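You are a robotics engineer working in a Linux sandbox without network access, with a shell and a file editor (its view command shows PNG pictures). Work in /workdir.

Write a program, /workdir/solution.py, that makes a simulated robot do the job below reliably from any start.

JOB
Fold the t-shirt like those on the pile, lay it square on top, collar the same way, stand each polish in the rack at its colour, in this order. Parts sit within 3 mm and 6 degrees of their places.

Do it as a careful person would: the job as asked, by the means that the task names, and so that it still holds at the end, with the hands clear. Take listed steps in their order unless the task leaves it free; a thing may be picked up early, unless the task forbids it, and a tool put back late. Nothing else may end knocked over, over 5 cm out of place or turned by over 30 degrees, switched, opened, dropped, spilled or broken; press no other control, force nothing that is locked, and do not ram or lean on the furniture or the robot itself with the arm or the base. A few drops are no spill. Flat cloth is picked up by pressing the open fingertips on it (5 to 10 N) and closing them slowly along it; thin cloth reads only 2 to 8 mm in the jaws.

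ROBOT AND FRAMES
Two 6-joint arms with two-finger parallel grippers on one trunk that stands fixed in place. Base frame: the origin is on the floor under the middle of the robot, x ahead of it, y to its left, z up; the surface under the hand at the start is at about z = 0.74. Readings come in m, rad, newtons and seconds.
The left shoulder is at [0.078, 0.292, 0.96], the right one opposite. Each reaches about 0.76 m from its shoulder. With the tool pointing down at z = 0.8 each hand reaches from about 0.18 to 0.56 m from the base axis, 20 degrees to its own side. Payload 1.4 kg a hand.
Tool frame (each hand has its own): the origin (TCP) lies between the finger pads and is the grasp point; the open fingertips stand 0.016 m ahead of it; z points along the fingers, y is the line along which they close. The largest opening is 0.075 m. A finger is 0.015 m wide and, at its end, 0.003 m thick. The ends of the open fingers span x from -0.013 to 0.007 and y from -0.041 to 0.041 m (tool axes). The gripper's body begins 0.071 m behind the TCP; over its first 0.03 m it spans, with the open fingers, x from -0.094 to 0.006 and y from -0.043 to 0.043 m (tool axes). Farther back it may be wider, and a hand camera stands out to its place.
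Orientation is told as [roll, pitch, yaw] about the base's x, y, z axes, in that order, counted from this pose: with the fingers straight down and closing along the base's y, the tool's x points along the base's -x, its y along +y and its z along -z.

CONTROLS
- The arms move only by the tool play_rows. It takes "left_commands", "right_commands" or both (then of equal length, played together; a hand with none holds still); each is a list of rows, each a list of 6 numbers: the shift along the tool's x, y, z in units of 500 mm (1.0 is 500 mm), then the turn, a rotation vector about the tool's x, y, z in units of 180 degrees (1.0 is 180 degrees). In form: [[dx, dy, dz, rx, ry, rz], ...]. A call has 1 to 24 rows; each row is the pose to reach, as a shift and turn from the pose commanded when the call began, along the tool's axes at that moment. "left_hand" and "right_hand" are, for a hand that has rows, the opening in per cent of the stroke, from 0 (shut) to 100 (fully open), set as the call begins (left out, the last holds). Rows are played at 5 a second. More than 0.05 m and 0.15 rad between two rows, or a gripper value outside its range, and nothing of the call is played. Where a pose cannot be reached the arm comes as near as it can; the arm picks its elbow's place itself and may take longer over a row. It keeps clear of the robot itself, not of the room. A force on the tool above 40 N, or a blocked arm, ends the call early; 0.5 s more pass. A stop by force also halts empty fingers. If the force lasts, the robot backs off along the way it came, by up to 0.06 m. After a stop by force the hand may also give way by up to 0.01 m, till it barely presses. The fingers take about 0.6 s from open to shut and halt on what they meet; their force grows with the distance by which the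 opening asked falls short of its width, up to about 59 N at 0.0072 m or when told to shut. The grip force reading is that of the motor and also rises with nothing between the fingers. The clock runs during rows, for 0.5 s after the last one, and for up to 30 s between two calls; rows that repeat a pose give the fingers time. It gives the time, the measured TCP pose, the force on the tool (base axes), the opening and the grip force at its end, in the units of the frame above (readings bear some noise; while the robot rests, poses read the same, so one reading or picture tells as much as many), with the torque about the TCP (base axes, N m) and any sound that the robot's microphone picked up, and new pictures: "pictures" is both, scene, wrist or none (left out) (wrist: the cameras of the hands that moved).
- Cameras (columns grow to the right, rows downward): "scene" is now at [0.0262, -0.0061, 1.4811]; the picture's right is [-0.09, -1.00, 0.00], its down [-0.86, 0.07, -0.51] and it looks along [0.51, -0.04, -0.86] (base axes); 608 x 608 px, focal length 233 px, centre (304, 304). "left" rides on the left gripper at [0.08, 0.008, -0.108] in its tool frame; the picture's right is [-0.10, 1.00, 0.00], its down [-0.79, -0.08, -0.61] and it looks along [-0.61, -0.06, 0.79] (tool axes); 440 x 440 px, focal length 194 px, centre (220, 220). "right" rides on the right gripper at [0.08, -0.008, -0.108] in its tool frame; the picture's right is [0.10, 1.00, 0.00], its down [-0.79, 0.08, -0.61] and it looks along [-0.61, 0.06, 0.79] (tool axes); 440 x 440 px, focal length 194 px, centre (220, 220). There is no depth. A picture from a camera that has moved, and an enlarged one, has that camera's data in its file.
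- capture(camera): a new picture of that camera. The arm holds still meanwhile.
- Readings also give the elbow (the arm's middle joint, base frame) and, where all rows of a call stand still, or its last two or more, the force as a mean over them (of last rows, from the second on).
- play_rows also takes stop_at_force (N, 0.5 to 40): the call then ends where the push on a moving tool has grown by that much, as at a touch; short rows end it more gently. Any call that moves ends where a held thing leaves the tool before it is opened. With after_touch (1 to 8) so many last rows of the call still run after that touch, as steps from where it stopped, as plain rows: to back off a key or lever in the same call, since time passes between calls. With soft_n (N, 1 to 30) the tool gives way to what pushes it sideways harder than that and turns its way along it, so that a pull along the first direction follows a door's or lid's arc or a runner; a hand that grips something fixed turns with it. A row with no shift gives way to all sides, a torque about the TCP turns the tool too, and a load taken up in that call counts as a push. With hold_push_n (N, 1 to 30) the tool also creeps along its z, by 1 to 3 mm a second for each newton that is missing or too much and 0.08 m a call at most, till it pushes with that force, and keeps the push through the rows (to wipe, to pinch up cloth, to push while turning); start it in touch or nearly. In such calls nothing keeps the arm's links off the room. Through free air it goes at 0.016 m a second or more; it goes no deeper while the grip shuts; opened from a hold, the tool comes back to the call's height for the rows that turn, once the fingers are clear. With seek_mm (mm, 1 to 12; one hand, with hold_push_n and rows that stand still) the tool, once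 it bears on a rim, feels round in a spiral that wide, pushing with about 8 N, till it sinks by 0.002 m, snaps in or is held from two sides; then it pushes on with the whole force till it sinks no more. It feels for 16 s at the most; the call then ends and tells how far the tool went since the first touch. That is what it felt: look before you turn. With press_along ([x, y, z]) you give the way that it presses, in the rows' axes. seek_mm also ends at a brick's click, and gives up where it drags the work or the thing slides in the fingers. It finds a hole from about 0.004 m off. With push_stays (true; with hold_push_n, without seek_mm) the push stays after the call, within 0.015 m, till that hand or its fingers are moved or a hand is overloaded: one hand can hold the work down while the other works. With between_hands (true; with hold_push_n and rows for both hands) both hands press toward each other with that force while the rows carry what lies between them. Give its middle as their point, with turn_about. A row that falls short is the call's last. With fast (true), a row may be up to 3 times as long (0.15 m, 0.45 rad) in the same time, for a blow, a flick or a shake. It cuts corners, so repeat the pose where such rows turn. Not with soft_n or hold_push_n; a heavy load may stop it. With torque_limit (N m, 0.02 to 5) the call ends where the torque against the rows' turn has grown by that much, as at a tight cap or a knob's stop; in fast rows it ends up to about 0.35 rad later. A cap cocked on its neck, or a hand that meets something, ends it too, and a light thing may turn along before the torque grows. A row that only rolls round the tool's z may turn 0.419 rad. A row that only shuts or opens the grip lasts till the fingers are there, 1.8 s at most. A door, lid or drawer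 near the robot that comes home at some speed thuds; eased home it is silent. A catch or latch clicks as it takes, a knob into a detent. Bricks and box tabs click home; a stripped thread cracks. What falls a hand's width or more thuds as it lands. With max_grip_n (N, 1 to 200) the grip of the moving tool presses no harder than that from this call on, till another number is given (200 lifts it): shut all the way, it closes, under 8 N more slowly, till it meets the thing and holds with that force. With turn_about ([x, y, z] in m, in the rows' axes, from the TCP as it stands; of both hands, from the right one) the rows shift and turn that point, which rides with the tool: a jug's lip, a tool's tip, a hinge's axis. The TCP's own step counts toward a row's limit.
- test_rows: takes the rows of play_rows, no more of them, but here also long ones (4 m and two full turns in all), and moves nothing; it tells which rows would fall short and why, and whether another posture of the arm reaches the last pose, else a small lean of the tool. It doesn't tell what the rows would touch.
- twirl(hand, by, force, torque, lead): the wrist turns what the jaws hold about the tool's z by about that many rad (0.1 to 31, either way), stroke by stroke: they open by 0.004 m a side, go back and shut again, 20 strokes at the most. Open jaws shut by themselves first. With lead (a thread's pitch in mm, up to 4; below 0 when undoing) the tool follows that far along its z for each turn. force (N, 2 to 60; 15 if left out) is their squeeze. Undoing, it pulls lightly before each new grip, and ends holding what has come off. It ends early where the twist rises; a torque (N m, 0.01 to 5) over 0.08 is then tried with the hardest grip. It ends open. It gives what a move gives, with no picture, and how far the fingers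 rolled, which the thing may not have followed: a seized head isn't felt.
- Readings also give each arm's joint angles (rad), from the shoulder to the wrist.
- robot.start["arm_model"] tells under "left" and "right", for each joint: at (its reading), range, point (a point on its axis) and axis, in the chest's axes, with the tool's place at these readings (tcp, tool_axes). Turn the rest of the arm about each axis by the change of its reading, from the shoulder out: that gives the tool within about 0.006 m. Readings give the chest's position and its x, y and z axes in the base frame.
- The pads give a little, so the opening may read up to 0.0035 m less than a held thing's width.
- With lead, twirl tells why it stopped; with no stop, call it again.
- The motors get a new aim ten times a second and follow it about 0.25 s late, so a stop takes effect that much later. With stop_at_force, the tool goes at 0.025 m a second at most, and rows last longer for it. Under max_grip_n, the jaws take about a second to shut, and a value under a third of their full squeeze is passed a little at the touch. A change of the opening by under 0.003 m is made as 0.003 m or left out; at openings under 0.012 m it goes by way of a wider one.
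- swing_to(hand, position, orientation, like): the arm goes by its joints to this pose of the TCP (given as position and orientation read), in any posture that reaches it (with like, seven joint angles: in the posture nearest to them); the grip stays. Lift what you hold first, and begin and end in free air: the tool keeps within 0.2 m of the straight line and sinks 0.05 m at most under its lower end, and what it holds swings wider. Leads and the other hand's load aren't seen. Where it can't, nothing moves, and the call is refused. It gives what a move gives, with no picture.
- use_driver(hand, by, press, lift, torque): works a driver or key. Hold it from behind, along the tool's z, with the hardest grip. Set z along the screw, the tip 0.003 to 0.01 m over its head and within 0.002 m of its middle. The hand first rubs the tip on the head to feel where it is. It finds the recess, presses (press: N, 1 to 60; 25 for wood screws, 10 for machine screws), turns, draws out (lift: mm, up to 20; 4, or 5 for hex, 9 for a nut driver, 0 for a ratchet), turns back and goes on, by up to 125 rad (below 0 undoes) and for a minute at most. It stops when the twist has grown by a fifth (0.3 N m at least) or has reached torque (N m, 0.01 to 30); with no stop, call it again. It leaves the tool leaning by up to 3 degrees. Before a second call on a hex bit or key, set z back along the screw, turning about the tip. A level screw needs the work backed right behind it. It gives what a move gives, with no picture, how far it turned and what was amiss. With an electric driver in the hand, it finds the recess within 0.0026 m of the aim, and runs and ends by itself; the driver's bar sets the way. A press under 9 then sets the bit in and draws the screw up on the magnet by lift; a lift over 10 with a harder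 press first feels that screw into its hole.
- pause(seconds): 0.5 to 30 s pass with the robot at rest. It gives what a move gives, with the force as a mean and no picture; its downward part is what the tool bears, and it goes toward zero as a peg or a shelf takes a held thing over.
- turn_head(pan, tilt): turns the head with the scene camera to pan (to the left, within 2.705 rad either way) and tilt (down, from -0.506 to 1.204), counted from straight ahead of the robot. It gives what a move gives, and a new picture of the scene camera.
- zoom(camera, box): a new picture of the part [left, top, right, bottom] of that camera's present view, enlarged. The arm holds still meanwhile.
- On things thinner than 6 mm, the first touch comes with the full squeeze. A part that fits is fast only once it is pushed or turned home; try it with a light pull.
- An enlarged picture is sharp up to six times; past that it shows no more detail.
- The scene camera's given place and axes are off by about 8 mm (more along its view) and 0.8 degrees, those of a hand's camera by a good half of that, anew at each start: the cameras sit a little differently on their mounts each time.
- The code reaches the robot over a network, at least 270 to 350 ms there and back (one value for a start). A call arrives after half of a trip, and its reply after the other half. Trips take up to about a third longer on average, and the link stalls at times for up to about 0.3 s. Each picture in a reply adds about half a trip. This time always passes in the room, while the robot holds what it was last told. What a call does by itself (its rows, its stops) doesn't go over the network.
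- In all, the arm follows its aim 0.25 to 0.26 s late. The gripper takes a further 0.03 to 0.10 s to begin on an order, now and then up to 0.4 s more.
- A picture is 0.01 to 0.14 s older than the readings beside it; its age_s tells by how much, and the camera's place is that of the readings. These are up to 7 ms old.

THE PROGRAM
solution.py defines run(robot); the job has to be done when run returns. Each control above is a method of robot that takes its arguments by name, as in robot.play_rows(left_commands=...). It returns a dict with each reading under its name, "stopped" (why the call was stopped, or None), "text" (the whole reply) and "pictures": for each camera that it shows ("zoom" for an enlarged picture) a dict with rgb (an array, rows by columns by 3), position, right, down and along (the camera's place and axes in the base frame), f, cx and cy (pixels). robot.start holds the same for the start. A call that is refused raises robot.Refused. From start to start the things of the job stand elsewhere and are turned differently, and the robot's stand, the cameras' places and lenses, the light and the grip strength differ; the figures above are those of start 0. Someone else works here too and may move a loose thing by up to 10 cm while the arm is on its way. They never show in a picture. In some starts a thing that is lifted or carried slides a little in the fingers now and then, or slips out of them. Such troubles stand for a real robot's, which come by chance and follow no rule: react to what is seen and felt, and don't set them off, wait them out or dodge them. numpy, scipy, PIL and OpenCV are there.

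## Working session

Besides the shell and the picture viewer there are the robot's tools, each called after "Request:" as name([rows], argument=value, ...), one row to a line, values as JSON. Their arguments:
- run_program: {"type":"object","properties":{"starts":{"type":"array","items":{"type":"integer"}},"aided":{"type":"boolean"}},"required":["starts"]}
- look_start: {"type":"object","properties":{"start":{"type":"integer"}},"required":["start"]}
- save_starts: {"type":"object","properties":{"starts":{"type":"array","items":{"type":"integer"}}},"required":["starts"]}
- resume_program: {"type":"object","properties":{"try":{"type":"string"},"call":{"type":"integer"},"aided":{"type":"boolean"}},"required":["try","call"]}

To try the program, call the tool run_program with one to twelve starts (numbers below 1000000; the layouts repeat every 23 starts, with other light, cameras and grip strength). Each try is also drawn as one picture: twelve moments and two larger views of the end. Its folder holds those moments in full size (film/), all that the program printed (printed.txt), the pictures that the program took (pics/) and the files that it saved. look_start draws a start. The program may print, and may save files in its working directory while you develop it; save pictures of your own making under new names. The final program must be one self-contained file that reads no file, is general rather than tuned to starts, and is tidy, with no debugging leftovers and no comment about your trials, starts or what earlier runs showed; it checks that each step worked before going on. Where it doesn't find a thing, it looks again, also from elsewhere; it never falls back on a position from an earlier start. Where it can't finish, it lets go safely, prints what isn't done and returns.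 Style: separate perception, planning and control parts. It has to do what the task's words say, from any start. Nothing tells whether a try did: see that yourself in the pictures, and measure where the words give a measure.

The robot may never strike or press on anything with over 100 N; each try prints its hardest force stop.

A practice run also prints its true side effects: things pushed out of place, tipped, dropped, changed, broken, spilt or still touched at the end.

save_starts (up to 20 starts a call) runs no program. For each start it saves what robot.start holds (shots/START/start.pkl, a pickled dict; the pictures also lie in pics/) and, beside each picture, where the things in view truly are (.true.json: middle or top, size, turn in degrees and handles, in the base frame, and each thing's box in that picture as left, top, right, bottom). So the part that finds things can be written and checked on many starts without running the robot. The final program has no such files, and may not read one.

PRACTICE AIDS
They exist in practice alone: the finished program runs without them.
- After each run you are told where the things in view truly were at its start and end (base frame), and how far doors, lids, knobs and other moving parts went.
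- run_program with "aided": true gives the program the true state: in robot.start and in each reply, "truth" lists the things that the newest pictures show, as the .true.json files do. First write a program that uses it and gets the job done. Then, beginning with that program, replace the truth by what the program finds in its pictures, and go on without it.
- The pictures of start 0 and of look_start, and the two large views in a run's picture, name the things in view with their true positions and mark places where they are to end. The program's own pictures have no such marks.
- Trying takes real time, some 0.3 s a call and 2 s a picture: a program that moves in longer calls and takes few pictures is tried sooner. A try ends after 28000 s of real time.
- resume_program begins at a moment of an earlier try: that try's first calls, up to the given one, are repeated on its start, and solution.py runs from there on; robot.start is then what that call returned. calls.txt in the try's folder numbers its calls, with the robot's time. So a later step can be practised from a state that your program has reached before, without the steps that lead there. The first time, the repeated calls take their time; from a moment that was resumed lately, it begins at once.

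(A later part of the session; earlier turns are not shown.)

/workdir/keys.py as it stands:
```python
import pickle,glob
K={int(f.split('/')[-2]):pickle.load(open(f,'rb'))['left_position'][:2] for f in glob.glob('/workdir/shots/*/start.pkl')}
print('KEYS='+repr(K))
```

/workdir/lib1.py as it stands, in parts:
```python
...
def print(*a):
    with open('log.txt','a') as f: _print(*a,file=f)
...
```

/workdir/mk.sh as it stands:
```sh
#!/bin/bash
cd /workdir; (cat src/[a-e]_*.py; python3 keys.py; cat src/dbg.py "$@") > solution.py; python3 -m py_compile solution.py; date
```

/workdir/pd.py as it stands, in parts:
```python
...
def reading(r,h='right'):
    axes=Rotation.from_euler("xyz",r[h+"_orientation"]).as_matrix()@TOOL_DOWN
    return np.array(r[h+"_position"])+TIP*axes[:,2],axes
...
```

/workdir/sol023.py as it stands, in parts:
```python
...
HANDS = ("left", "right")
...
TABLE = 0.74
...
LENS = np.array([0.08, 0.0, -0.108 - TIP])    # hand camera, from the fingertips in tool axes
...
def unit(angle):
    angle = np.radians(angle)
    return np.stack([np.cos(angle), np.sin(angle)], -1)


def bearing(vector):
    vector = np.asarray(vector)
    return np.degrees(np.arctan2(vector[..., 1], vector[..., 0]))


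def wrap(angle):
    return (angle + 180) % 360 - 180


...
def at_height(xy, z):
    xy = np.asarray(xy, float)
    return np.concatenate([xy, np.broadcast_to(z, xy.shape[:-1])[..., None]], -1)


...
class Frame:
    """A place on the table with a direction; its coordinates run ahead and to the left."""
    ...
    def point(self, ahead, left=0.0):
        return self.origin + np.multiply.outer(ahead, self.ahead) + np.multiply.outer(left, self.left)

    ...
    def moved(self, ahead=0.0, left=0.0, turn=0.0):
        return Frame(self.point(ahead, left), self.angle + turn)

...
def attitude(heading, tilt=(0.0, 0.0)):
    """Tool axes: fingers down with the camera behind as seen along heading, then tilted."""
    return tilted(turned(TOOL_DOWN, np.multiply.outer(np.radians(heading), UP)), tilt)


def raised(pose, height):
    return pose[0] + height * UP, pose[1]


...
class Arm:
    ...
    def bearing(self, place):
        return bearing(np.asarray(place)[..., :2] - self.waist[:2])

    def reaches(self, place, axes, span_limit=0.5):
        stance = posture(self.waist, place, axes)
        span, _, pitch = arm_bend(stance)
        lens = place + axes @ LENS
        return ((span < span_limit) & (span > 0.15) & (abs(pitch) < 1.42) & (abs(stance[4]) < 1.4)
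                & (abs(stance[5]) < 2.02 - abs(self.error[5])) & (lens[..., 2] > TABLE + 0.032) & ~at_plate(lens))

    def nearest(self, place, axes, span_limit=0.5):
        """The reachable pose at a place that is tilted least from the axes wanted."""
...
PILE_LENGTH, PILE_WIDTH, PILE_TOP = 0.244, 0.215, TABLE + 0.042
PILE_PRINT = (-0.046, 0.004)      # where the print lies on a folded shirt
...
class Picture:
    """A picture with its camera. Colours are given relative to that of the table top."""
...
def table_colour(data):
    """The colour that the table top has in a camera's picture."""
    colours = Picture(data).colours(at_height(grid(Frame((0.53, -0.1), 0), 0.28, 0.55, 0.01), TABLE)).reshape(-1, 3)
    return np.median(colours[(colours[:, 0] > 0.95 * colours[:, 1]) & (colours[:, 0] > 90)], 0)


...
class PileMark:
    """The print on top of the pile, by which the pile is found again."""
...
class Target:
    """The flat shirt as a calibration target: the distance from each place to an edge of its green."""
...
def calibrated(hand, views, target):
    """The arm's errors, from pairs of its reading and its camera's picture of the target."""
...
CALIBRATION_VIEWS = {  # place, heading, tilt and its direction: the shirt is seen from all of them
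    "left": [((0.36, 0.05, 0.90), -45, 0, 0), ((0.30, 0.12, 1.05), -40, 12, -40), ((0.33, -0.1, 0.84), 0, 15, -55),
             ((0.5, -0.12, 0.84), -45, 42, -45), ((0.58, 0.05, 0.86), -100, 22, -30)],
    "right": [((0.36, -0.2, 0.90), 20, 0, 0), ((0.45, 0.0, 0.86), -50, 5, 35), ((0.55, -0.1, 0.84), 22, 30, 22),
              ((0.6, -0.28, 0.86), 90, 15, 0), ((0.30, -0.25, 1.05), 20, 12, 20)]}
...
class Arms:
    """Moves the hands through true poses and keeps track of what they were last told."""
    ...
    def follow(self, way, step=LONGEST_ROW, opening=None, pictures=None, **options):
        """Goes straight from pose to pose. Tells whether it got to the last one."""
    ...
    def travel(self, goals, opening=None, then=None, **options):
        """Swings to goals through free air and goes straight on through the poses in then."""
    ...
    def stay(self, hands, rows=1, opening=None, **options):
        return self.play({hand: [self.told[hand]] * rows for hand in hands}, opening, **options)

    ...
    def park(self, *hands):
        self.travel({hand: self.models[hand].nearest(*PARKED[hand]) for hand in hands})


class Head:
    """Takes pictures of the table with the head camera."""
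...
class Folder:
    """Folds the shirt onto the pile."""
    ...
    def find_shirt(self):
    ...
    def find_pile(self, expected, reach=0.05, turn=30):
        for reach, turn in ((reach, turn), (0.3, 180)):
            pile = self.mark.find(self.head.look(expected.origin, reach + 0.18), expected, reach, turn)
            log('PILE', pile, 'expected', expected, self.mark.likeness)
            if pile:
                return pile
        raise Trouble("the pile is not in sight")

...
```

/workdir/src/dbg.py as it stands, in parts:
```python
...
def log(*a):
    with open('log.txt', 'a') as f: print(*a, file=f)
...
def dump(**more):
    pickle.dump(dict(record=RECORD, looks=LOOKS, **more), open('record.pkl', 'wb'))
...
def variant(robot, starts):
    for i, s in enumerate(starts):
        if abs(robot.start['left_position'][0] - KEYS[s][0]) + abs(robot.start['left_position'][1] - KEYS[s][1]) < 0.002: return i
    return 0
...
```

```bash
cd /workdir && cat src/b_perception.py
```

```text
# ======================================================================================
# Perception
# ======================================================================================
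PLATE = np.array([[-0.0823, -0.431], [0.159, -0.431], [0.159, 0.4332], [-0.0823, 0.4332]])  # the robot's own
PLATE_TOP = 0.8647
CLOTH_TOP = TABLE + 0.003
PILE_LENGTH, PILE_WIDTH, PILE_TOP = 0.244, 0.215, TABLE + 0.042
PILE_PRINT = (-0.046, 0.004)      # where the print lies on a folded shirt
CELL = 0.0015
PRINT_GRID = 0.002 * np.stack(np.mgrid[-28:29, -28:29], -1)


class Picture:
    """A picture with its camera. Colours are given relative to that of the table top."""

    def __init__(self, data, table_colour=1.0):
        self.rgb = data["rgb"].astype(np.float32) / np.float32(table_colour)
        self.position = np.array(data["position"], float)
        self.axes = np.array([data["right"], data["down"], data["along"]], float)
        self.focal, self.centre = data["f"], np.array([data["cx"], data["cy"]]) - 0.5

    def corrected(self, error):
        """The same picture with its camera shifted by error[:3] and turned by error[3:]."""
        other = copy.copy(self)
        other.position, other.axes = self.position + error[:3], turned(self.axes.T, error[3:]).T
        return other

    def pixels(self, points):
        seen = (np.asarray(points) - self.position) @ self.axes.T
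        return self.centre + self.focal * seen[..., :2] / np.maximum(seen[..., 2:], 1e-4)

    def rays(self, pixels):
        return at_height((pixels - self.centre) / self.focal, 1.0) @ self.axes

    def on_level(self, pixels, z):
        rays = self.rays(pixels)
        return (self.position + rays * (z - self.position[2]) / rays[..., 2:])[..., :2]

    def colours(self, points):
        """The colours seen at points in space; not a number outside the picture."""
        pixels = self.pixels(points).astype(np.float32)
        flat = pixels.reshape(-1, pixels.shape[-2], 2)
        colours = cv2.remap(self.rgb, flat, None, cv2.INTER_LINEAR, borderValue=(np.nan,) * 3)
        return colours.reshape(*pixels.shape[:-1], 3)


def table_colour(data):
    """The colour that the table top has in a camera's picture."""
    colours = Picture(data).colours(at_height(grid(Frame((0.53, -0.1), 0), 0.28, 0.55, 0.01), TABLE)).reshape(-1, 3)
    return np.median(colours[(colours[:, 0] > 0.95 * colours[:, 1]) & (colours[:, 0] > 90)], 0)


def greenness(colours):
    return np.nan_to_num((colours[..., 1] - colours[..., 0]) / (colours[..., 1] + colours[..., 0] + 0.1))


def grid(frame, ahead, left, step):
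    return frame.to_base(np.stack(np.mgrid[-ahead:ahead:step, -left:left:step], -1))


def robust_fit(residuals, start, scales=(10, 3, 1)):
    for scale in scales:
        start = optimize.least_squares(residuals, start, loss="cauchy", f_scale=scale, x_scale=0.01, max_nfev=25).x
    return start


def outline_points(corners, spacing, margin):
    """Points along an anticlockwise polygon, with the outward normal at each."""
    points, normals = [], []
    for first, second in zip(corners, np.roll(corners, -1, 0)):
        side = Frame(first, bearing(second - first))
        places = side.point(np.arange(margin, length(second - first) - margin, spacing))
        points.append(places)
        normals.append(np.tile(-side.left, (len(places), 1)))
    return np.concatenate(points), np.concatenate(normals)


def find_edges(picture, points, normals, z, measure, reach, least):
    """Searches along each normal for the steepest rise of measure; gives pixels and which were found."""
    offsets = np.arange(-reach, reach, 0.0005)
    lines = at_height(points[:, None] + offsets[:, None] * normals[:, None], z)
    slopes = np.nan_to_num(ndimage.gaussian_filter1d(measure(picture.colours(lines)), 3, axis=1, order=1))
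    best, rows = slopes.argmax(1), np.arange(len(points))
    found = (best > 6) & (best < len(offsets) - 7) & (slopes[rows, best] > least)
    return picture.pixels(lines[rows, best])[found], found


def head_camera_error(picture):
    """How far the head camera is from where it is said to be, judged by the robot's own plate."""
    points, normals = outline_points(PLATE, 0.006, 0.012)
    pixels, found = find_edges(picture, points, normals, PLATE_TOP, lambda c: c.mean(-1), 0.04, 0.007)
    if found.sum() < 60:
        return np.zeros(6)

    def residuals(error):
        off = picture.corrected(error).on_level(pixels, PLATE_TOP) - points[found]
        return np.r_[(off * normals[found]).sum(1) / 0.001, error[:3] / 0.008, error[3:] / 0.012]

    return robust_fit(residuals, np.zeros(6))


class Garment:
    """A patch of green cloth seen from above: its points and the middle of its print."""

    def __init__(self, points, emblem):
        self.points, self.emblem = points, emblem

    def ends(self, frame, offsets):
        """How far ahead the cloth ends, on lines that run at these offsets to the left."""
        local = frame.to_local(self.points)
        strips = [local[abs(local[:, 1] - offset) < 0.003, 0] for offset in offsets]
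        return np.array([strip.max() if len(strip) else np.nan for strip in strips])

    def edge(self, frame, offsets):
        """The straight edge ahead of a frame: how far off it is, and by how much it is turned."""
        ends = self.ends(frame, offsets)
        offsets, ends = offsets[np.isfinite(ends)], ends[np.isfinite(ends)]
        if len(ends) < 4:
            raise Trouble("an edge of the shirt is hidden")
        slope, distance = stats.siegelslopes(ends, offsets)
        return distance, -np.degrees(np.arctan(slope))


def patches(mask, least):
    """The connected parts of a mask that have at least so many cells, the largest first."""
    labels, _ = ndimage.label(mask)
    sizes = np.bincount(labels.ravel())
    return [labels == index for index in sizes.argsort()[::-1] if index and sizes[index] >= least]


def cloth_map(picture, middle, reach, z):
    """Places on a level, and which of them show cloth and which its white print."""
    places = grid(Frame(middle, 0), *reach, CELL)
    colours = picture.colours(at_height(places, z))
    cloth = ndimage.binary_fill_holes(ndimage.binary_opening(greenness(colours) > 0.22, iterations=2))
    return places, cloth, ndimage.binary_opening(cloth & (colours[..., 0] > 0.6), iterations=2)


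def find_garments(picture, middle, reach, z):
    """The garments within reach of a place, the largest first."""
    places, cloth, white = cloth_map(picture, middle, reach, z)
    return [Garment(places[patch], places[(patches(patch & white, 1) + [patch])[0]].mean(0))
            for patch in patches(cloth, 0.015 / CELL ** 2)]


def find_emblems(picture, middle, reach, z):
    """The middles of the prints within reach of a place, the nearest first."""
    places, _, white = cloth_map(picture, middle, (reach, reach), z)
    return sorted((places[patch].mean(0) for patch in patches(white, 0.0015 / CELL ** 2)),
                  key=lambda place: length(place - middle))


class Shirt:
    """The measures of the shirt as it lies flat. Its frame is at the middle of the hem."""

    def __init__(self, picture, garment):
        frame = Frame(garment.emblem, bearing(garment.emblem - garment.points.mean(0)))
        for _ in range(2):
            hem, hem_turn = garment.edge(frame.moved(turn=180), np.arange(-0.12, 0.121, 0.01))
            body = np.arange(0.03, 0.22, 0.01) - hem
            left, left_turn = garment.edge(frame.moved(body.mean(), turn=90), body.mean() - body)
            right, right_turn = garment.edge(frame.moved(body.mean(), turn=-90), body - body.mean())
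            frame = frame.moved(body.mean(), (left - right) / 2, (hem_turn + left_turn + right_turn) / 3)
        self.frame = frame.moved(-garment.edge(frame.moved(turn=180), np.arange(-0.12, 0.121, 0.01))[0])
        self.outline = garment.points[::7]
        local = self.frame.to_local(garment.points)
        self.width, self.span, self.length = left + right, np.ptp(local[:, 1]), local[:, 0].max()
        self.shoulder = garment.ends(self.frame, np.array([-0.5, 0.5]) * PILE_WIDTH).mean()
        self.emblem = self.frame.to_local(garment.emblem)
        self.pattern = print_pattern(picture, Frame(garment.emblem, self.frame.angle), CLOTH_TOP)


def print_pattern(picture, frame, z):
    """The red channel round a print, smoothed and scaled so that a product of two is their likeness."""
    red = np.nan_to_num(picture.colours(at_height(frame.to_base(PRINT_GRID), z))[..., 0])
    red = cv2.GaussianBlur(red, (0, 0), 1.2)[length(PRINT_GRID) < 0.052]
    red = red - red.mean()
    return red / (length(red) + 1e-9)


def find_print(picture, pattern, place, z, angles):
    """The frame of the print that lies near a place, and how like the pattern it is (up to 1)."""
    def unlikeness(x):
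        return -print_pattern(picture, Frame(place + x[:2] / 1000, x[2]), z) @ pattern

    start = min((np.array([0, 0, angle]) for angle in angles), key=unlikeness)
    fit = optimize.minimize(unlikeness, start, method="Nelder-Mead",
                            options=dict(initial_simplex=start + 4 * np.eye(4, 3), xatol=0.1, fatol=1e-4))
    return Frame(place + fit.x[:2] / 1000, fit.x[2]), -fit.fun


class PileMark:
    """The print on top of the pile, by which the pile is found again."""

    def __init__(self, pattern, z, offset):
        self.pattern, self.z, self.offset = pattern, z, np.asarray(offset)

    def find(self, picture, expected, reach, turn):
        """The pile's frame, if it is within reach and turn of the one expected."""
        angles = expected.angle + np.arange(-turn, turn + 1, 6)
        found = [find_print(picture, self.pattern, place, self.z, angles)
                 for place in find_emblems(picture, expected.to_base(self.offset), reach + 0.07, self.z)]
        mark, likeness = max(found, key=lambda pair: pair[1], default=(None, 0.0))
        self.likeness = likeness
        return mark.moved(*-self.offset) if likeness > 0.7 else None


def half_folded(picture, shirt, expected):
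    """The frame of the shirt after its first fold, the likeness of its print, and its length."""
    z = TABLE + 0.008
    garments = find_garments(picture, expected.origin, (0.36, 0.3), z)
    garment = min(garments, key=lambda g: length(g.emblem - expected.origin), default=None)
    if garment is None:
        raise Trouble("the half-folded shirt is not in sight")
    emblem, likeness = find_print(picture, shirt.pattern, garment.emblem, z, expected.angle + np.arange(-30, 31, 6))
    distance, turn = garment.edge(emblem.moved(turn=180), np.arange(-0.13, 0.131, 0.01))
    fold = emblem.moved(-distance, 0, turn)
    fold = fold.moved(0, fold.to_local(emblem.origin)[1] - shirt.emblem[1])
    return fold.moved(PILE_LENGTH / 2), likeness, np.nanmax(garment.ends(fold, np.arange(-0.1, 0.101, 0.01)))


class Target:
    """The flat shirt as a calibration target: the distance from each place to an edge of its green."""
    STEP = 0.001

    def __init__(self, picture, shirt):
        places = grid(Frame(shirt.frame.point(shirt.length / 2), 0), 0.36, 0.36, self.STEP)
        green = greenness(picture.colours(at_height(places, CLOTH_TOP))) > 0.22
        green = patches(green, 1)[0]
        inside, outside = ndimage.distance_transform_edt(green), ndimage.distance_transform_edt(~green)
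        self.corner = places[0, 0]
        self.distances = ndimage.gaussian_filter(np.where(green, 0.5 - inside, outside - 0.5), 1) * self.STEP

    def distance(self, xy):
        return ndimage.map_coordinates(self.distances, ((xy - self.corner) / self.STEP).T, order=1, mode="nearest")


def green_edge(picture):
    """Pixels where green cloth borders on something light, to a fraction of a pixel."""
    green = cv2.GaussianBlur(greenness(picture.rgb), (0, 0), 0.8) - 0.22
    dark = cv2.dilate((picture.rgb[..., 1] < 0.33).astype(np.uint8), np.ones((7, 7), np.uint8))
    light = cv2.dilate((picture.rgb[..., 0] > 0.6).astype(np.uint8), np.ones((7, 7), np.uint8))
    pixels = []
    for down, right in ((1, 0), (0, 1)):
        here, there = green[:-1, :-1], green[down:green.shape[0] - 1 + down, right:green.shape[1] - 1 + right]
        rows, columns = np.nonzero((here * there < 0) & (light > dark)[:-1, :-1])
        share = here[rows, columns] / (here[rows, columns] - there[rows, columns])
        pixels.append(np.c_[columns + right * share, rows + down * share])
    return np.concatenate(pixels)


def calibrated(hand, views, target):
    """The arm's errors, from pairs of its reading and its camera's picture of the target."""
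    edges = []
    for _, picture in views:
        pixels = green_edge(picture)
        pixels = pixels[picture.rays(pixels)[:, 2] < -0.3]
        edges.append(pixels[::max(1, len(pixels) // 250)])
    usual = Arm.USUAL_DROOP * np.eye(16)[9]

    def misses(error):
        arm, found = Arm(hand, error), []
        for (reading, picture), pixels in zip(views, edges):
            picture = picture.corrected(arm.camera_error(reading, picture.position))
            places = picture.on_level(pixels, CLOTH_TOP)
            found.append(target.distance(places) / (0.001 + 0.008 * length(places - picture.position[:2])))
        return np.concatenate(found)

    def residuals(error, scale):
        off = misses(error)
        return np.r_[0.25 * off / np.sqrt(1 + (off / scale) ** 2), (error - usual) / Arm.ERROR_SPREAD]

    error = usual
    for scale in (20, 8, 3, 1.2):
        error = optimize.least_squares(residuals, error, args=(scale,), x_scale=Arm.ERROR_SPREAD, max_nfev=8).x
    return Arm(hand, error), np.mean(abs(misses(error)) < 1.5)
```

```bash
cd /workdir && cat src/c_planning.py src/d_control.py
```

```text
# ======================================================================================
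# Planning
# ======================================================================================
PARKED = {"left": ((0.36, 0.50, 0.93), attitude(34, 10 * unit(34))),
          "right": ((0.16, -0.64, 0.93), attitude(-74, 5 * unit(-74)))}
CALIBRATION_VIEWS = {  # place, heading, tilt and its direction: the shirt is seen from all of them
    "left": [((0.36, 0.05, 0.90), -45, 0, 0), ((0.30, 0.12, 1.05), -40, 12, -40), ((0.33, -0.1, 0.84), 0, 15, -55),
             ((0.5, -0.12, 0.84), -45, 42, -45), ((0.58, 0.05, 0.86), -100, 22, -30)],
    "right": [((0.36, -0.2, 0.90), 20, 0, 0), ((0.45, 0.0, 0.86), -50, 5, 35), ((0.55, -0.1, 0.84), 22, 30, 22),
              ((0.6, -0.28, 0.86), 90, 15, 0), ((0.30, -0.25, 1.05), 20, 12, 20)]}
HALF_FOLD_PLACE = Frame((0.50, -0.065), 72)   # within both hands' reach, as is the pile's place beside it
PILE_STAGE = Frame((0.418, -0.35), 82)


def by_hand(steps):
    return {hand: [step[hand] for step in steps] for hand in steps[0]}


class HalfFold:
    """Both hands pinch the shirt's waist, lift it so that its halves hang back to back, and lay it down."""
    OPENING, INSET, WAIST_LINE, HANG, TAUT = 0.05, 0.035, 0.245, 0.265, 0.002

    def __init__(self, models, shirt, goal):
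        self.models, self.goal = models, goal
        self.line, self.spread = shirt.frame.moved(self.WAIST_LINE), shirt.width / 2 - self.INSET

    def hands(self, line, height, taut=TAUT, lean=0.0):
        poses = {}
        for hand, side in zip(HANDS, (1, -1)):
            place = at_height(line.point(0, side * (self.spread + taut)), TABLE + height)
            axes = attitude(line.angle - 90, lean * line.ahead * (hand == "right"))
            poses[hand] = self.models[hand].nearest(place, axes, 0.495)
        return poses

    def pinch(self):
        return self.hands(self.line, 0.002, taut=0.0)

    def lift(self):
        top, start = self.line.moved(0.06), self.goal.moved(PILE_LENGTH / 2 + self.OPENING / 2)
        return by_hand([self.hands(self.line.towards(top, t), 0.03 + 0.27 * t) for t in (0.1, 0.4, 0.7, 1)]
                       + [self.hands(Frame(top.towards(start, t * t).origin, top.towards(start, t).angle), 0.3)
                          for t in np.linspace(0.125, 1, 8)])

    def lay(self):
        return by_hand([self.hands(self.goal.moved(PILE_LENGTH * (0.5 - t) + self.OPENING / 2),
                                   self.HANG + (0.012 - self.HANG) * t, lean=28 * t) for t in np.linspace(0, 1, 9)])

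    def leave(self):
        fold = self.goal.moved(self.OPENING / 2 - PILE_LENGTH / 2)
        return by_hand([self.hands(fold.moved(-back), height, lean=28) for back, height in ((0.025, 0.045), (0.04, 0.12))])


class SideFold:
    """Both hands pinch the half-folded shirt along its left fold line and lift it, so that the left
    side hangs behind the rest. Lowered onto the pile in a zigzag, the right side goes under first."""
    OPENING, LINE, GRIPS, TAUT = 0.072, 0.11, {"left": 0.08, "right": -0.10}, 0.003
    HANG, RAMP, OVERSHOOT, BULGE, END, LEAN, TOE_IN = 0.38, 0.206, 0.0, 0.0, (0.092, 0.015), 20, 20

    def __init__(self, models, half, pile):
        self.models, self.line, self.pile = models, half.moved(0, self.LINE), pile

    def hands(self, line, z, carried=1.0, lean=0.0):
        poses = {}
        for hand, side in zip(HANDS, (1, -1)):
            place = at_height(line.point(self.GRIPS[hand] + side * self.TAUT * (carried > 0)), z)
            heading = line.angle + (180 if hand == "left" else -10 * carried)
            axes = attitude(heading, -side * self.TOE_IN * line.ahead - lean * line.left)
            poses[hand] = self.models[hand].nearest(place, axes, 0.503 if hand == "left" else 0.495)
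        return poses

    def over_pile(self, left, height, lean=0.0):
        return self.hands(self.pile.moved(0, left), PILE_TOP + height, lean=lean)

    def pinch(self):
        return self.hands(self.line, TABLE + 0.004, carried=0.0)

    def lift(self):
        top, start = self.line.moved(0, -0.08), self.pile.moved(0, self.HANG - self.RAMP - PILE_WIDTH / 2)
        rise = PILE_TOP + self.HANG - TABLE
        return by_hand([self.hands(self.line.towards(top, t), TABLE + rise * t, 0.01) for t in (0.1, 0.3, 0.5, 0.7, 0.9)]
                       + [self.hands(top.towards(start, t), TABLE + rise, t) for t in (0.25, 0.5, 0.75, 1)])

    def lay(self):
        bend = np.array([-PILE_WIDTH / 2 - self.OVERSHOOT, self.RAMP - self.OVERSHOOT])
        there = [bend + t * (self.HANG - bend[1]) for t in (0.75, 0.5, 0.25, 0)]
        back = [(*(bend + t * (self.END - bend) + self.BULGE * np.sin(np.pi * t)), self.LEAN * t)
                for t in np.linspace(0.1, 1, 10)]
        return by_hand([self.over_pile(*step) for step in there + back])

    def leave(self):
        return by_hand([self.over_pile(self.END[0] + out, self.END[1] + up, lean)
                        for out, up, lean in ((0.022, 0.035, self.LEAN), (0.025, 0.1, 0))])


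class Pusher:
    """Plans how the open fingertips push the pile by its sides.

    Pushed by two fingers, the pile follows them along an arc. An arc is a row of three numbers:
    the side (the push runs at that many right angles to the collar), the turn and the chord.
    """
    LEVER_SQUARED, TIGHTEST, STANDOFF, CLEARANCE = 0.0067, 0.09, 0.03, 0.007

    def __init__(self, arm, loaded, table_edge, keep_out=None):
        self.arm, self.table_edge, self.keep_out = arm, table_edge, keep_out
        stances = np.array([(turn, tilt, side_tilt) for side_tilt in (0, -4, 4, -8, 8, -13, 13, -19, 19, -26, 26)
                            for turn, tilts in ((180, (4, -1, -6, -12, -18, -25)), (0, (30, 25, 20))) for tilt in tilts])
        overhang = np.where(stances[:, 0] > 0, 4, 30) - stances[:, 1]   # by how much the finger leans over the pile
        costs = 0.00015 * (1 + 3 * loaded) * overhang * (overhang + 6) + 0.0003 * stances[:, 2] ** 2
        usable = [i for i in costs.argsort() if not (loaded and overhang[i] > 16)]
        self.stances, self.costs = stances[usable], np.r_[costs[usable], np.inf]
        contacts = arm.waist[:2] + np.arange(0.15, 0.75, 0.01)[:, None, None] * unit(0)
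        self.reachable = np.stack([arm.reaches(*self.pose(contacts, np.arange(0, 360, 3), stance), 0.497)
                                   for stance in self.stances], -1)

    @staticmethod
    def opening(stance):
        return min(0.075, 0.01 / max(0.01, np.sin(np.radians(abs(stance[2])))))

    def pose(self, contact, direction, stance):
        turn, tilt, side_tilt = stance
        along = unit(direction)
        tilts = [tilt * along, side_tilt * unit(direction + 90)][::-1 if turn else 1]
        axes = tilted(attitude(direction + turn, tilts[0]), tilts[1])
        behind = 0.007 + 0.025 * np.tan(np.radians(max(0, -tilt))) if turn else 0.011
        height = self.CLEARANCE + self.opening(stance) / 2 * np.sin(np.radians(abs(side_tilt)))
        return at_height(contact - behind * along, TABLE + height), axes

    @staticmethod
    def pushed(centre, angle, arc, share=1.0):
        """Where the pile is after a share of an arc."""
        side, turn, chord = np.moveaxis(arc, -1, 0)
        chord = chord * share * np.sinc(turn * share / 360) / np.sinc(turn / 360)
        return centre + chord[..., None] * unit(angle + 90 * side + turn * share / 2), angle + turn * share

    def contact(self, centre, angle, arc, standoff=0.0):
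        """Where the fingers bear on the pile, and the direction in which they push."""
        side, turn, chord = np.moveaxis(arc, -1, 0)
        depth = np.where(side % 2, PILE_WIDTH, PILE_LENGTH) / 2
        room = np.where(side % 2, PILE_LENGTH, PILE_WIDTH) / 2 - 0.058
        offset = np.clip(-self.LEVER_SQUARED * 2 * np.sin(np.radians(turn / 2)) / np.maximum(chord, 1e-3), -room, room)
        direction = angle + 90 * side
        return centre - (depth + standoff)[..., None] * unit(direction) + offset[..., None] * unit(direction + 90), direction

    def possible(self, arcs):
        return (abs(arcs[..., 1]) < 100) & (arcs[..., 2] >= 2 * self.TIGHTEST * abs(np.sin(np.radians(arcs[..., 1] / 2))))

    def single_arcs(self, pile, goal, distance, angle):
        side, turn = np.mgrid[:4, -0.6:0.6:7j].reshape(2, -1)
        turn = wrap(goal.angle - pile.angle) + angle * turn
        chord = unit(pile.angle + 90 * side + turn / 2) @ (goal.origin - pile.origin)
        arcs = np.c_[side, turn, np.maximum(chord, 0.002 + 2 * self.TIGHTEST * abs(np.sin(np.radians(turn / 2))))]
        misses = length(self.pushed(pile.origin, pile.angle, arcs)[0] - goal.origin)
        return arcs[misses < 0.7 * distance, None]

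    def arc_pairs(self, centre, angle, goal, step):
        """All pairs of arcs that end on the goal."""
        first_side, second_side, first_turn = np.mgrid[:4, :4, -96:97:step].reshape(3, -1)
        second_turn = wrap(goal.angle - angle) - first_turn
        first, second = angle + 90 * first_side + first_turn / 2, angle + first_turn + 90 * second_side + second_turn / 2
        sine, shift = np.sin(np.radians(second - first)) + 1e-9, goal.origin - centre
        pairs = np.stack([np.c_[first_side, first_turn, unit(second - 90) @ shift / sine],
                          np.c_[second_side, second_turn, unit(first + 90) @ shift / sine]], 1)
        return pairs[self.possible(pairs).all(1) & (abs(sine) > 0.1) & (pairs[..., 2].sum(1) < 0.5)]

    def rated(self, pile, plans):
        """The cost of each of some plans with equally many arcs, and the stance for its first arc."""
        centre, angle, costs, choices = pile.origin, pile.angle, 0.0, []
        for arc in np.moveaxis(plans, 1, 0):
            usable, off_limits = True, 0.0
            for share, standoff in ((0, self.STANDOFF), (0, 0), (0.33, 0), (0.67, 0), (1, 0)):
                middle, heading = self.pushed(centre, angle, arc, share)
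                contact, direction = self.contact(middle, heading, arc, standoff)
                out = contact - self.arm.waist[:2]
                usable = usable & self.reachable[np.clip(np.rint(100 * length(out) - 15), 0, 59).astype(int),
                                                 np.rint((direction - bearing(out)) / 3).astype(int) % 120]
                usable &= ~at_plate(at_height(contact - 0.14 * unit(direction), TABLE))[:, None] | (self.stances[:, 0] > 0)
                off_limits = np.maximum(off_limits, self.trespass(middle, heading, contact) if share else 0)
            choices.append(np.where(usable.any(1), usable.argmax(1), -1))
            costs = costs + 0.06 + arc[:, 2] + 0.0006 * abs(arc[:, 1]) + self.costs[choices[-1]] + 10 * off_limits
            centre, angle = middle, heading
        return costs, choices[0]

    def trespass(self, centre, angle, contact):
        """How far the pile comes too near the table's edges, or it or the fingers the shirt."""
        worst = np.maximum(0, np.maximum(self.table_edge + 0.12 - centre[:, 0], -0.635 - centre[:, 1]))
        if self.keep_out:
            slant = abs(unit(angle - self.keep_out.angle)) @ [PILE_LENGTH / 2, PILE_WIDTH / 2]
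            worst = np.maximum(worst, self.keep_out.to_local(centre)[:, 0] + slant)
            worst = np.maximum(worst, self.keep_out.to_local(contact)[:, 0] + 0.04)
        return worst

    def next_push(self, pile, goal, distance, angle):
        """The first push of the cheapest plan: the fingers' poses, their opening and where the pile will be."""
        detours = np.array([(side, turn, chord) for side in range(4) for turn in range(-60, 61, 15)
                            for chord in (0.03, 0.06, 0.1, 0.15)])
        triples = [np.insert(self.arc_pairs(*self.pushed(pile.origin, pile.angle, arc), goal, 6), 0, arc, 1)
                   for arc in detours[self.possible(detours)]]
        options = []
        for plans in (self.single_arcs(pile, goal, distance, angle), self.arc_pairs(pile.origin, pile.angle, goal, 1.5),
                      np.concatenate(triples)):
            if len(plans):
                costs, choices = self.rated(pile, plans)
                options.append((costs.min(), plans[costs.argmin()], self.stances[choices[costs.argmin()]]))
        cost, plan, stance = min(options, key=lambda option: option[0])
        if cost == np.inf:
            raise Trouble("the pile cannot be pushed to where it is needed")
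        arc = plan[0]
        most = min(1.0, 3.5 * self.opening(stance) / arc[2])
        shares = np.linspace(0, most, 2 + int(most * max(arc[2] / 0.02, abs(arc[1]) / 6)))
        contacts = [self.contact(pile.origin, pile.angle, arc, self.STANDOFF)]
        contacts += [self.contact(*self.pushed(pile.origin, pile.angle, arc, share), arc) for share in shares]
        contacts += [self.contact(*self.pushed(pile.origin, pile.angle, arc, most), arc, self.STANDOFF)]
        self.last_plan = cost, plan, stance
        return ([self.pose(*contact, stance) for contact in contacts], self.opening(stance),
                Frame(*self.pushed(pile.origin, pile.angle, arc, most)))


# ======================================================================================
# Control
# ======================================================================================
FULL_OPENING = 0.075
LONGEST_ROW, WIDEST_ROW, ROWS_A_CALL = 0.046, 0.14, 24


class Arms:
    """Moves the hands through true poses and keeps track of what they were last told."""

    def __init__(self, robot):
        self.robot, self.reply = robot, robot.start
        self.models = {hand: Arm(hand) for hand in HANDS}
        self.told = {hand: self.reading(hand) for hand in HANDS}

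    def reading(self, hand):
        axes = Rotation.from_euler("xyz", self.reply[hand + "_orientation"]).as_matrix() @ TOOL_DOWN
        return np.array(self.reply[hand + "_position"]) + TIP * axes[:, 2], axes

    def pose(self, hand):
        return self.models[hand].true(self.reading(hand))

    def aim(self, hand):
        return self.models[hand].true(self.told[hand])

    def gap(self, hand):
        return self.reply[hand + "_finger_gap"]

    def squeeze(self, hand):
        return self.reply[hand + "_finger_force"]

    def rows(self, hand, readings):
        start, frame = backed(self.told[hand], TIP)
        return [np.r_[frame.T @ (backed(reading, TIP)[0] - start) / 0.5,
                      Rotation.from_matrix(frame.T @ reading[1]).as_rotvec() / np.pi].tolist() for reading in readings]

    def play(self, readings, opening=None, **options):
        """One call, with one row for each pose as the arms read it. Tells whether it ran to its end."""
        for hand in readings:
            options[hand + "_commands"] = self.rows(hand, readings[hand])
            if opening is not None:
                options[hand + "_hand"] = float(np.clip(100 * opening / FULL_OPENING, 0, 100))
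        self.reply = self.robot.play_rows(**options)
        done = not self.reply["stopped"] and "out of reach" not in self.reply["text"]
        for hand in readings:
            self.told[hand] = readings[hand][-1] if done else self.reading(hand)
        return done

    def between(self, way, step):
        """Fills in a way of poses for one hand or two, so that no row is too long."""
        rows = {hand: [self.told[hand]] for hand in way}
        for poses in zip(*way.values()):
            goals = {hand: self.models[hand].reading(pose) for hand, pose in zip(way, poses)}
            legs = {hand: (goals[hand][0] - rows[hand][-1][0], turn_between(rows[hand][-1][1], goals[hand][1]))
                    for hand in way}
            count = int(np.ceil(max(1e-6, *(max(length(shift) / step, length(turn) / WIDEST_ROW,
                                                (length(shift) + TIP * length(turn)) / 0.0495)
                                            for shift, turn in legs.values()))))
            for hand, (shift, turn) in legs.items():
                place, axes = rows[hand][-1]
                rows[hand] += [(place + shift * i / count, turned(axes, turn * i / count)) for i in range(1, count + 1)]
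        return {hand: rows[hand][1:] for hand in way}

    def follow(self, way, step=LONGEST_ROW, opening=None, pictures=None, **options):
        """Goes straight from pose to pose. Tells whether it got to the last one."""
        rows = self.between(way, step)
        count = len(next(iter(rows.values())))
        for first in range(0, count, ROWS_A_CALL):
            if pictures and first + ROWS_A_CALL >= count:
                options["pictures"] = pictures
            part = {hand: rows[hand][first:first + ROWS_A_CALL] for hand in rows}
            if not self.play(part, opening if first == 0 else None, **options):
                return False
        return True

    def swing(self, goals):
        """The way to goals on which the arms turn about their upright axes."""
        waists = {hand: self.models[hand].waist for hand in goals}
        ends = {hand: (posture(waists[hand], *self.aim(hand)), posture(waists[hand], *goals[hand])) for hand in goals}

        def way(count):
            return {hand: [pose_of(waists[hand], start + (end - start) * i / count) for i in range(count + 1)]
                    for hand, (start, end) in ends.items()}

        pace = max(max(length(a[0] - b[0]) / LONGEST_ROW, length(turn_between(a[1], b[1])) / WIDEST_ROW)
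                   for poses in way(8).values() for a, b in zip(poses, poses[1:]))
        return {hand: poses[1:] for hand, poses in way(int(8.5 * pace) + 1).items()}

    def travel(self, goals, opening=None, then=None, **options):
        """Swings to goals through free air and goes straight on through the poses in then."""
        for group in [goals] + [{hand: goals[hand]} for hand in goals] * 2:
            way = self.swing(group)
            onward = then if then and group is goals else dict.fromkeys(way, [])
            if self.follow({hand: way[hand] + onward[hand] for hand in way}, opening=opening, **options):
                if group is goals:
                    return
                if all(length(self.aim(hand)[0] - goals[hand][0]) < 0.005 for hand in goals):
                    if not then or self.follow(then, **options):
                        return
        raise Trouble("an arm could not get to where it was sent")

    def stay(self, hands, rows=1, opening=None, **options):
        return self.play({hand: [self.told[hand]] * rows for hand in hands}, opening, **options)

    def press(self, poses, force, rows=3):
        """Brings the fingertips down on whatever lies at poses and bears on it with force (N)."""
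        return self.follow({hand: [raised(pose, 0.005)] + [self.models[hand].pressing(pose, -force * UP)] * rows
                            for hand, pose in poses.items()}, step=0.02)

    def park(self, *hands):
        self.travel({hand: self.models[hand].nearest(*PARKED[hand]) for hand in hands})


class Head:
    """Takes pictures of the table with the head camera."""

    def __init__(self, robot):
        self.robot = robot
        data = robot.turn_head(pan=-0.15, tilt=1.05)["pictures"]["scene"]
        self.colour = table_colour(data)
        self.error = head_camera_error(Picture(data, self.colour))
        self.whole = Picture(data, self.colour).corrected(self.error)

    def look(self, middle, reach):
        """An enlarged picture of the table within reach of a place."""
        pixels = self.whole.pixels(at_height(np.asarray(middle) + reach * unit(np.arange(0, 360, 30)), TABLE + 0.02))
        size = self.whole.rgb.shape[0]
        half = int(min(np.ptp(pixels, axis=0).max(), size) / 2)
        column, row = np.clip((pixels.min(0) + pixels.max(0)) / 2, half, size - half).astype(int).tolist()
        reply = self.robot.zoom(camera="scene", box=[column - half, row - half, column + half, row + half])
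        return Picture(reply["pictures"]["zoom"], self.colour).corrected(self.error)
```

```bash
cd /workdir && cat src/e_job.py src/dbg.py x3.py
```

```text
# ======================================================================================
# The job
# ======================================================================================
class Folder:
    """Folds the shirt onto the pile."""
    FORCE, SLOW = 8, False

    def __init__(self, arms, head):
        self.arms, self.head = arms, head
        self.shirt = self.half = self.mark = self.pile = self.home = None

    def find_shirt(self):
        middle = (0.5, -0.14)
        picture = self.head.look(middle, 0.42)
        garments = find_garments(picture, middle, (0.36, 0.4), CLOTH_TOP)
        if not garments:
            raise Trouble("the shirt is not in sight")
        self.shirt = Shirt(picture, garments[0])
        return picture

    def calibrate(self):
        """Learns each arm's errors by looking at the flat shirt with its camera."""
        target = Target(self.find_shirt(), self.shirt)
        for hand in HANDS:
            shots = []
            for place, heading, tilt, towards in CALIBRATION_VIEWS[hand]:
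                self.arms.travel({hand: self.arms.models[hand].nearest(place, attitude(heading, tilt * unit(towards)))})
                self.arms.stay([hand], pictures="wrist")
                shots.append((self.arms.reading(hand), self.arms.reply["pictures"][hand]))
            self.arms.park(hand)
            colour = table_colour(shots[0][1])
            model, agreement = calibrated(hand, [(reading, Picture(data, colour)) for reading, data in shots], target)
            log('CAL', hand, agreement, np.degrees(model.error[:6]).round(1), (1000 * model.error[6:]).round())
            self.arms.models[hand] = model

    def pinch(self, poses, opening):
        above = {hand: self.arms.models[hand].nearest(*raised(pose, 0.1)) for hand, pose in poses.items()}
        self.arms.travel(above, opening, then={hand: [raised(pose, 0.025)] for hand, pose in poses.items()})
        self.gather(poses, self.FORCE)

    def gather(self, poses, force):
        self.arms.press(poses, force, 4)
        log('PRESSED', {h: (1000 * (self.arms.pose(h)[0] - poses[h][0])).round() for h in poses})
        if self.SLOW:
            self.arms.stay(poses, opening=0.0, max_grip_n=7)
        self.arms.stay(poses, opening=0.0, max_grip_n=200)

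    def let_go(self, way):
        self.arms.stay(HANDS, 2, opening=0.028)
        self.arms.follow(way, 0.03)
        self.arms.park(*HANDS)

    def fold_in_half(self):
        fold = HalfFold(self.arms.models, self.shirt, HALF_FOLD_PLACE)
        self.pinch(fold.pinch(), fold.OPENING)
        self.arms.follow(fold.lift(), 0.04)
        self.arms.stay(HANDS, 2)
        self.arms.follow(fold.lay(), 0.04)
        self.let_go(fold.leave())
        self.find_half()

    def find_half(self):
        picture = self.head.look(HALF_FOLD_PLACE.origin, 0.36)
        snap(picture, 'a_half', HALF_FOLD_PLACE, 0.748, 0.3)
        self.half, likeness, size = half_folded(picture, self.shirt, HALF_FOLD_PLACE)
        log('HALF', self.half, likeness, size)

    def find_pile(self, expected, reach=0.05, turn=30):
        for reach, turn in ((reach, turn), (0.3, 180)):
            pile = self.mark.find(self.head.look(expected.origin, reach + 0.18), expected, reach, turn)
            log('PILE', pile, 'expected', expected, self.mark.likeness)
            if pile:
                return pile
        raise Trouble("the pile is not in sight")

    def push(self, poses, opening):
        model = self.arms.models["right"]
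        self.arms.travel({"right": model.nearest(*raised(poses[0], 0.11))}, opening, then={"right": [raised(poses[0], 0.01)]})
        touch = raised(poses[0], -Pusher.CLEARANCE)
        self.arms.press({"right": touch}, 4, 2)
        offset = self.arms.pose("right")[0][2] - touch[0][2]
        log('TOUCH', round(1000 * offset, 1))
        poses = [raised(pose, offset) for pose in poses]
        self.arms.follow({"right": poses[:-1] + poses[-2:-1]}, 0.022)
        self.arms.follow({"right": [poses[-1], model.nearest(*raised(poses[-1], 0.12))]})
        self.arms.park("right")

    def slide_pile(self, goal, distance, angle, loaded):
        keep_out = None if loaded else self.half.moved(-PILE_LENGTH / 2 - 0.01)
        pusher = Pusher(self.arms.models["right"], loaded, self.shirt.frame.origin[0] - 0.03, keep_out)
        for _ in range(9):
            if self.pile.near(goal, distance, angle):
                return
            poses, opening, expected = pusher.next_push(self.pile, goal, distance, angle)
            log('PLAN', *pusher.last_plan)
            self.push(poses, opening)
            self.pile = self.find_pile(expected)

    def fetch_pile(self):
        self.mark = PileMark(self.shirt.pattern, PILE_TOP - 0.003, PILE_PRINT)
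        self.home = self.pile = self.find_pile(Frame((0.45, -0.56), 0), 0.12, 180)
        self.slide_pile(PILE_STAGE, 0.014, 5, loaded=False)

    def holds_all_layers(self, hand):
        return self.arms.gap(hand) + 3e-5 * self.arms.squeeze(hand) > 0.0056

    def fold_onto_pile(self):
        fold = SideFold(self.arms.models, self.half, self.pile)
        poses = fold.pinch()
        snap(self.head.look((0.45, -0.2), 0.4), 'b_staged', Frame((0.45, -0.2), 90), 0.76, 0.34)
        self.pinch(poses, fold.OPENING)
        for force in (self.FORCE + 4, 4):
            poses = {hand: pose for hand, pose in poses.items() if not self.holds_all_layers(hand)}
            if poses:
                self.arms.stay(poses, opening=FULL_OPENING)
                self.gather(poses, force)
        self.arms.stay(HANDS, pictures='wrist')
        self.arms.follow(fold.lift(), 0.04)
        self.arms.stay(HANDS, 2, pictures='wrist')
        self.head.look((0.5, -0.45), 0.5)
        self.arms.follow(fold.lay(), 0.03)
        self.head.look((0.45, -0.38), 0.3)
        self.let_go(fold.leave())
        picture = self.head.look(self.pile.origin, 0.23)
        snap(picture, 'c_laid', self.pile, 0.795, 0.2)
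        z = PILE_TOP + 0.015
        place = (find_emblems(picture, self.pile.to_base(PILE_PRINT), 0.12, z) + [self.pile.origin])[0]
        self.mark = PileMark(print_pattern(picture, Frame(place, self.pile.angle), z), z, self.pile.to_local(place))

    def return_pile(self):
        self.slide_pile(self.home, 0.008, 3, loaded=True)
        snap(self.head.look(self.pile.origin, 0.23), 'd_end', self.pile, 0.795, 0.2)


# ---------------------------------------------------------------- debugging wrapper (never in the final file)
import pickle, sys, traceback, time
np.set_printoptions(precision=4, suppress=True, linewidth=200)
def log(*a):
    with open('log.txt', 'a') as f: print(*a, file=f)
Frame.__repr__ = lambda s: f'F({s.origin[0]:.4f},{s.origin[1]:.4f},{s.angle:.1f})'
RECORD = []
_play = Arms.play
def play(s, poses, opening=None, **o):
    done = _play(s, poses, opening, **o); r = s.reply
    f = sys._getframe(1)
    while f.f_code.co_name in ('follow', 'travel', 'stay', 'press', 'park', 'settle'): f = f.f_back
    tag = f'{f.f_code.co_name}:{f.f_lineno}'
    for h in poses:
        p, R = s.reading(h); cp, cR = poses[h][-1]
        log(f"{r['clock']:6.1f} {tag} {h[0]}{len(poses[h])} p", np.round(s.pose(h)[0], 3), 'err', np.round(1000 * (p - cp)).astype(int), 'rot', np.round(np.degrees(turn_between(cR, R))).astype(int),
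            'F', np.round(r[h + '_ft_force']).astype(int), 'gap', round(1000 * r[h + '_finger_gap'], 1), round(r[h + '_finger_force']), r['stopped'] or '')
    std = ('clock', 'left_', 'right_', 'chest', 'head pan', 'left joints allow', 'right joints allow', 'truth', 'pictures', 'stops so far')
    extra = [l for l in r['text'].split('\n') if not l.startswith(std)]
    if extra: log('    TEXT', extra)
    RECORD.append((tag, {h: poses[h][-1] for h in poses}, {h: s.models[h].error for h in HANDS}, {k: v for k, v in r.items() if k not in ('text',)}))
    return done
Arms.play = play
LOOKS = []
_look = Head.look
def look(s, *a):
    z = s.robot.zoom
    class R:
        def zoom(self, **k):
            r = z(**k); self.r = r; return r
    real, s.robot = s.robot, R()
    try: p = _look(s, *a)
    finally: rr, s.robot = s.robot, real
    LOOKS.append((sys._getframe(1).f_code.co_name, rr.r['pictures']['zoom'], s.colour, s.error, rr.r.get('truth', []), rr.r.get('clock')))
    for t in rr.r.get('truth', []):
        if 'shirt' in t['name']: log('   truth', {k: v for k, v in t.items() if k not in ('box', 'corners')})
    return p
Head.look = look
def dump(**more):
    pickle.dump(dict(record=RECORD, looks=LOOKS, **more), open('record.pkl', 'wb'))
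def snap(picture, name, frame, z, reach):
    g = frame.to_base(np.stack(np.mgrid[reach:-reach:400j, reach:-reach:400j], -1))
    im = np.clip(np.nan_to_num(picture.colours(at_height(g, z))) * [230, 200, 160], 0, 255).astype(np.uint8).copy()
    for a in (-1, 1):
        for b in (-1, 1): cv2.circle(im, (int(200 - b * 0.1075 / reach * 200), int(200 - a * 0.122 / reach * 200)), 2, (255, 0, 0), -1)
    cv2.imwrite(name + '.png', im[..., ::-1])
def variant(robot, starts):
    for i, s in enumerate(starts):
        if abs(robot.start['left_position'][0] - KEYS[s][0]) + abs(robot.start['left_position'][1] - KEYS[s][1]) < 0.002: return i
    return 0
def test(arms, way):
    r = arms.robot.test_rows(**{h + '_commands': arms.rows(h, way[h]) for h in way})
    return [l for l in r['text'].split('\n') if not l.startswith(('clock', 'left_', 'right_', 'chest', 'head pan', 'truth', 'pictures'))]
def run(robot):
    V = variant(robot, [0, 1, 2, 4, 5, 7, 9, 11, 12, 13, 14, 15])
    K = [{}, dict(RAMP=0.19), dict(RAMP=0.222), dict(OVERSHOOT=0.02), dict(BULGE=0.02), dict(BULGE=-0.015),
         dict(END=(0.105, 0.025)), dict(OVERSHOOT=0.02, BULGE=0.02, LEAN=35), dict(OPENING=0.06), dict(TOE_IN=10, RAMP=0.19, OVERSHOOT=0.02),
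         dict(TAUT=0.008), dict(TAUT=-0.003, END=(0.08, 0.015))][V]
    for k, v in K.items(): setattr(SideFold, k, v)
    Folder.FORCE = [8, 6, 11][V % 3]; Folder.SLOW = V % 2 == 1
    log('V', V, K, Folder.FORCE, Folder.SLOW)
    try:
        arms = Arms(robot); arms.park(*HANDS); head = Head(robot); f = Folder(arms, head)
        f.calibrate(); f.find_shirt(); f.fold_in_half(); f.fetch_pile(); f.fold_onto_pile(); f.return_pile()
    except Exception: log(traceback.format_exc()); print(traceback.format_exc()[-300:])
    dump()
```

```bash
cd /workdir && cat > x4.py <<'EOF'
def run(robot):
    V = variant(robot, [0, 1, 2, 9])
    lean, force = [(35, 200), (42, 25), (25, 200), (40, 12)][V]
    try:
        arms = Arms(robot); arms.park(*HANDS); head = Head(robot); f = Folder(arms, head)
        import builtins
        global HANDS_ALL
        target = Target(f.find_shirt(), f.shirt)
        hand = 'right'; shots = []
        for place, heading, tilt, towards in CALIBRATION_VIEWS[hand]:
            arms.travel({hand: arms.models[hand].nearest(place, attitude(heading, tilt * unit(towards)))})
            arms.stay([hand], pictures="wrist")
            shots.append((arms.reading(hand), arms.reply["pictures"][hand]))
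        arms.park(hand)
        colour = table_colour(shots[0][1])
        arms.models[hand], agreement = calibrated(hand, [(r, Picture(d, colour)) for r, d in shots], target)
        f.mark = PileMark(f.shirt.pattern, PILE_TOP - 0.003, PILE_PRINT)
        pile = f.find_pile(Frame((0.45, -0.56), 0), 0.12, 180)
        model = arms.models[hand]
        best = None
        for a, b in ((-1, 1), (-1, -1), (1, 1), (1, -1)):
            c = Frame(pile.point(a * PILE_LENGTH / 2, b * PILE_WIDTH / 2), pile.angle + bearing([-a, -b]))
            for l in (lean, lean - 10, lean - 20, 5):
                pose = (at_height(c.point(0.015), TABLE + 0.008), attitude(c.angle, l * c.ahead))
                if model.reaches(*pose) and model.reaches(*raised(pose, 0.08)) and (pose[0] + pose[1] @ LENS)[0] > 0.215 - 0.2 * (abs((pose[0] + pose[1] @ LENS)[1]) > 0.5):
                    cost = abs(wrap(c.angle - model.bearing(c.origin))) + 3 * (lean - l)
                    if best is None or cost < best[0]: best = cost, c, l
        _, c, lean = best
        log('CORNER', c, lean, force)
        P = lambda fr, h=0.008: (at_height(fr.point(0.015), TABLE + h), attitude(fr.angle, lean * fr.ahead))
        arms.travel({hand: model.nearest(*P(c, 0.1))}, 0.075, then={hand: [P(c, 0.03)]})
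        arms.follow({hand: [P(c), P(c)]}, 0.008, pictures='wrist')
        arms.stay([hand], 3, opening=0.0, max_grip_n=force, pictures='both')
        arms.stay([hand], 3, pictures='both')
        arms.follow({hand: [P(c.moved(0, 0.04))]}, 0.01, pictures='both')
        arms.follow({hand: [P(c.moved(-0.03, 0.04))]}, 0.01, pictures='both')
        arms.follow({hand: [P(c.moved(-0.03, 0.04, 20))]}, 0.01, pictures='both')
        arms.stay([hand], 2, opening=0.075)
        arms.follow({hand: [P(c.moved(-0.03, 0.04, 20), 0.1)]})
        arms.park(hand)
        f.find_pile(pile, 0.1, 40)
    except Exception: log(traceback.format_exc()); print(traceback.format_exc()[-300:])
    dump()
EOF
./mk.sh x4.py
```

```text
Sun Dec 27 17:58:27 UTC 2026
```

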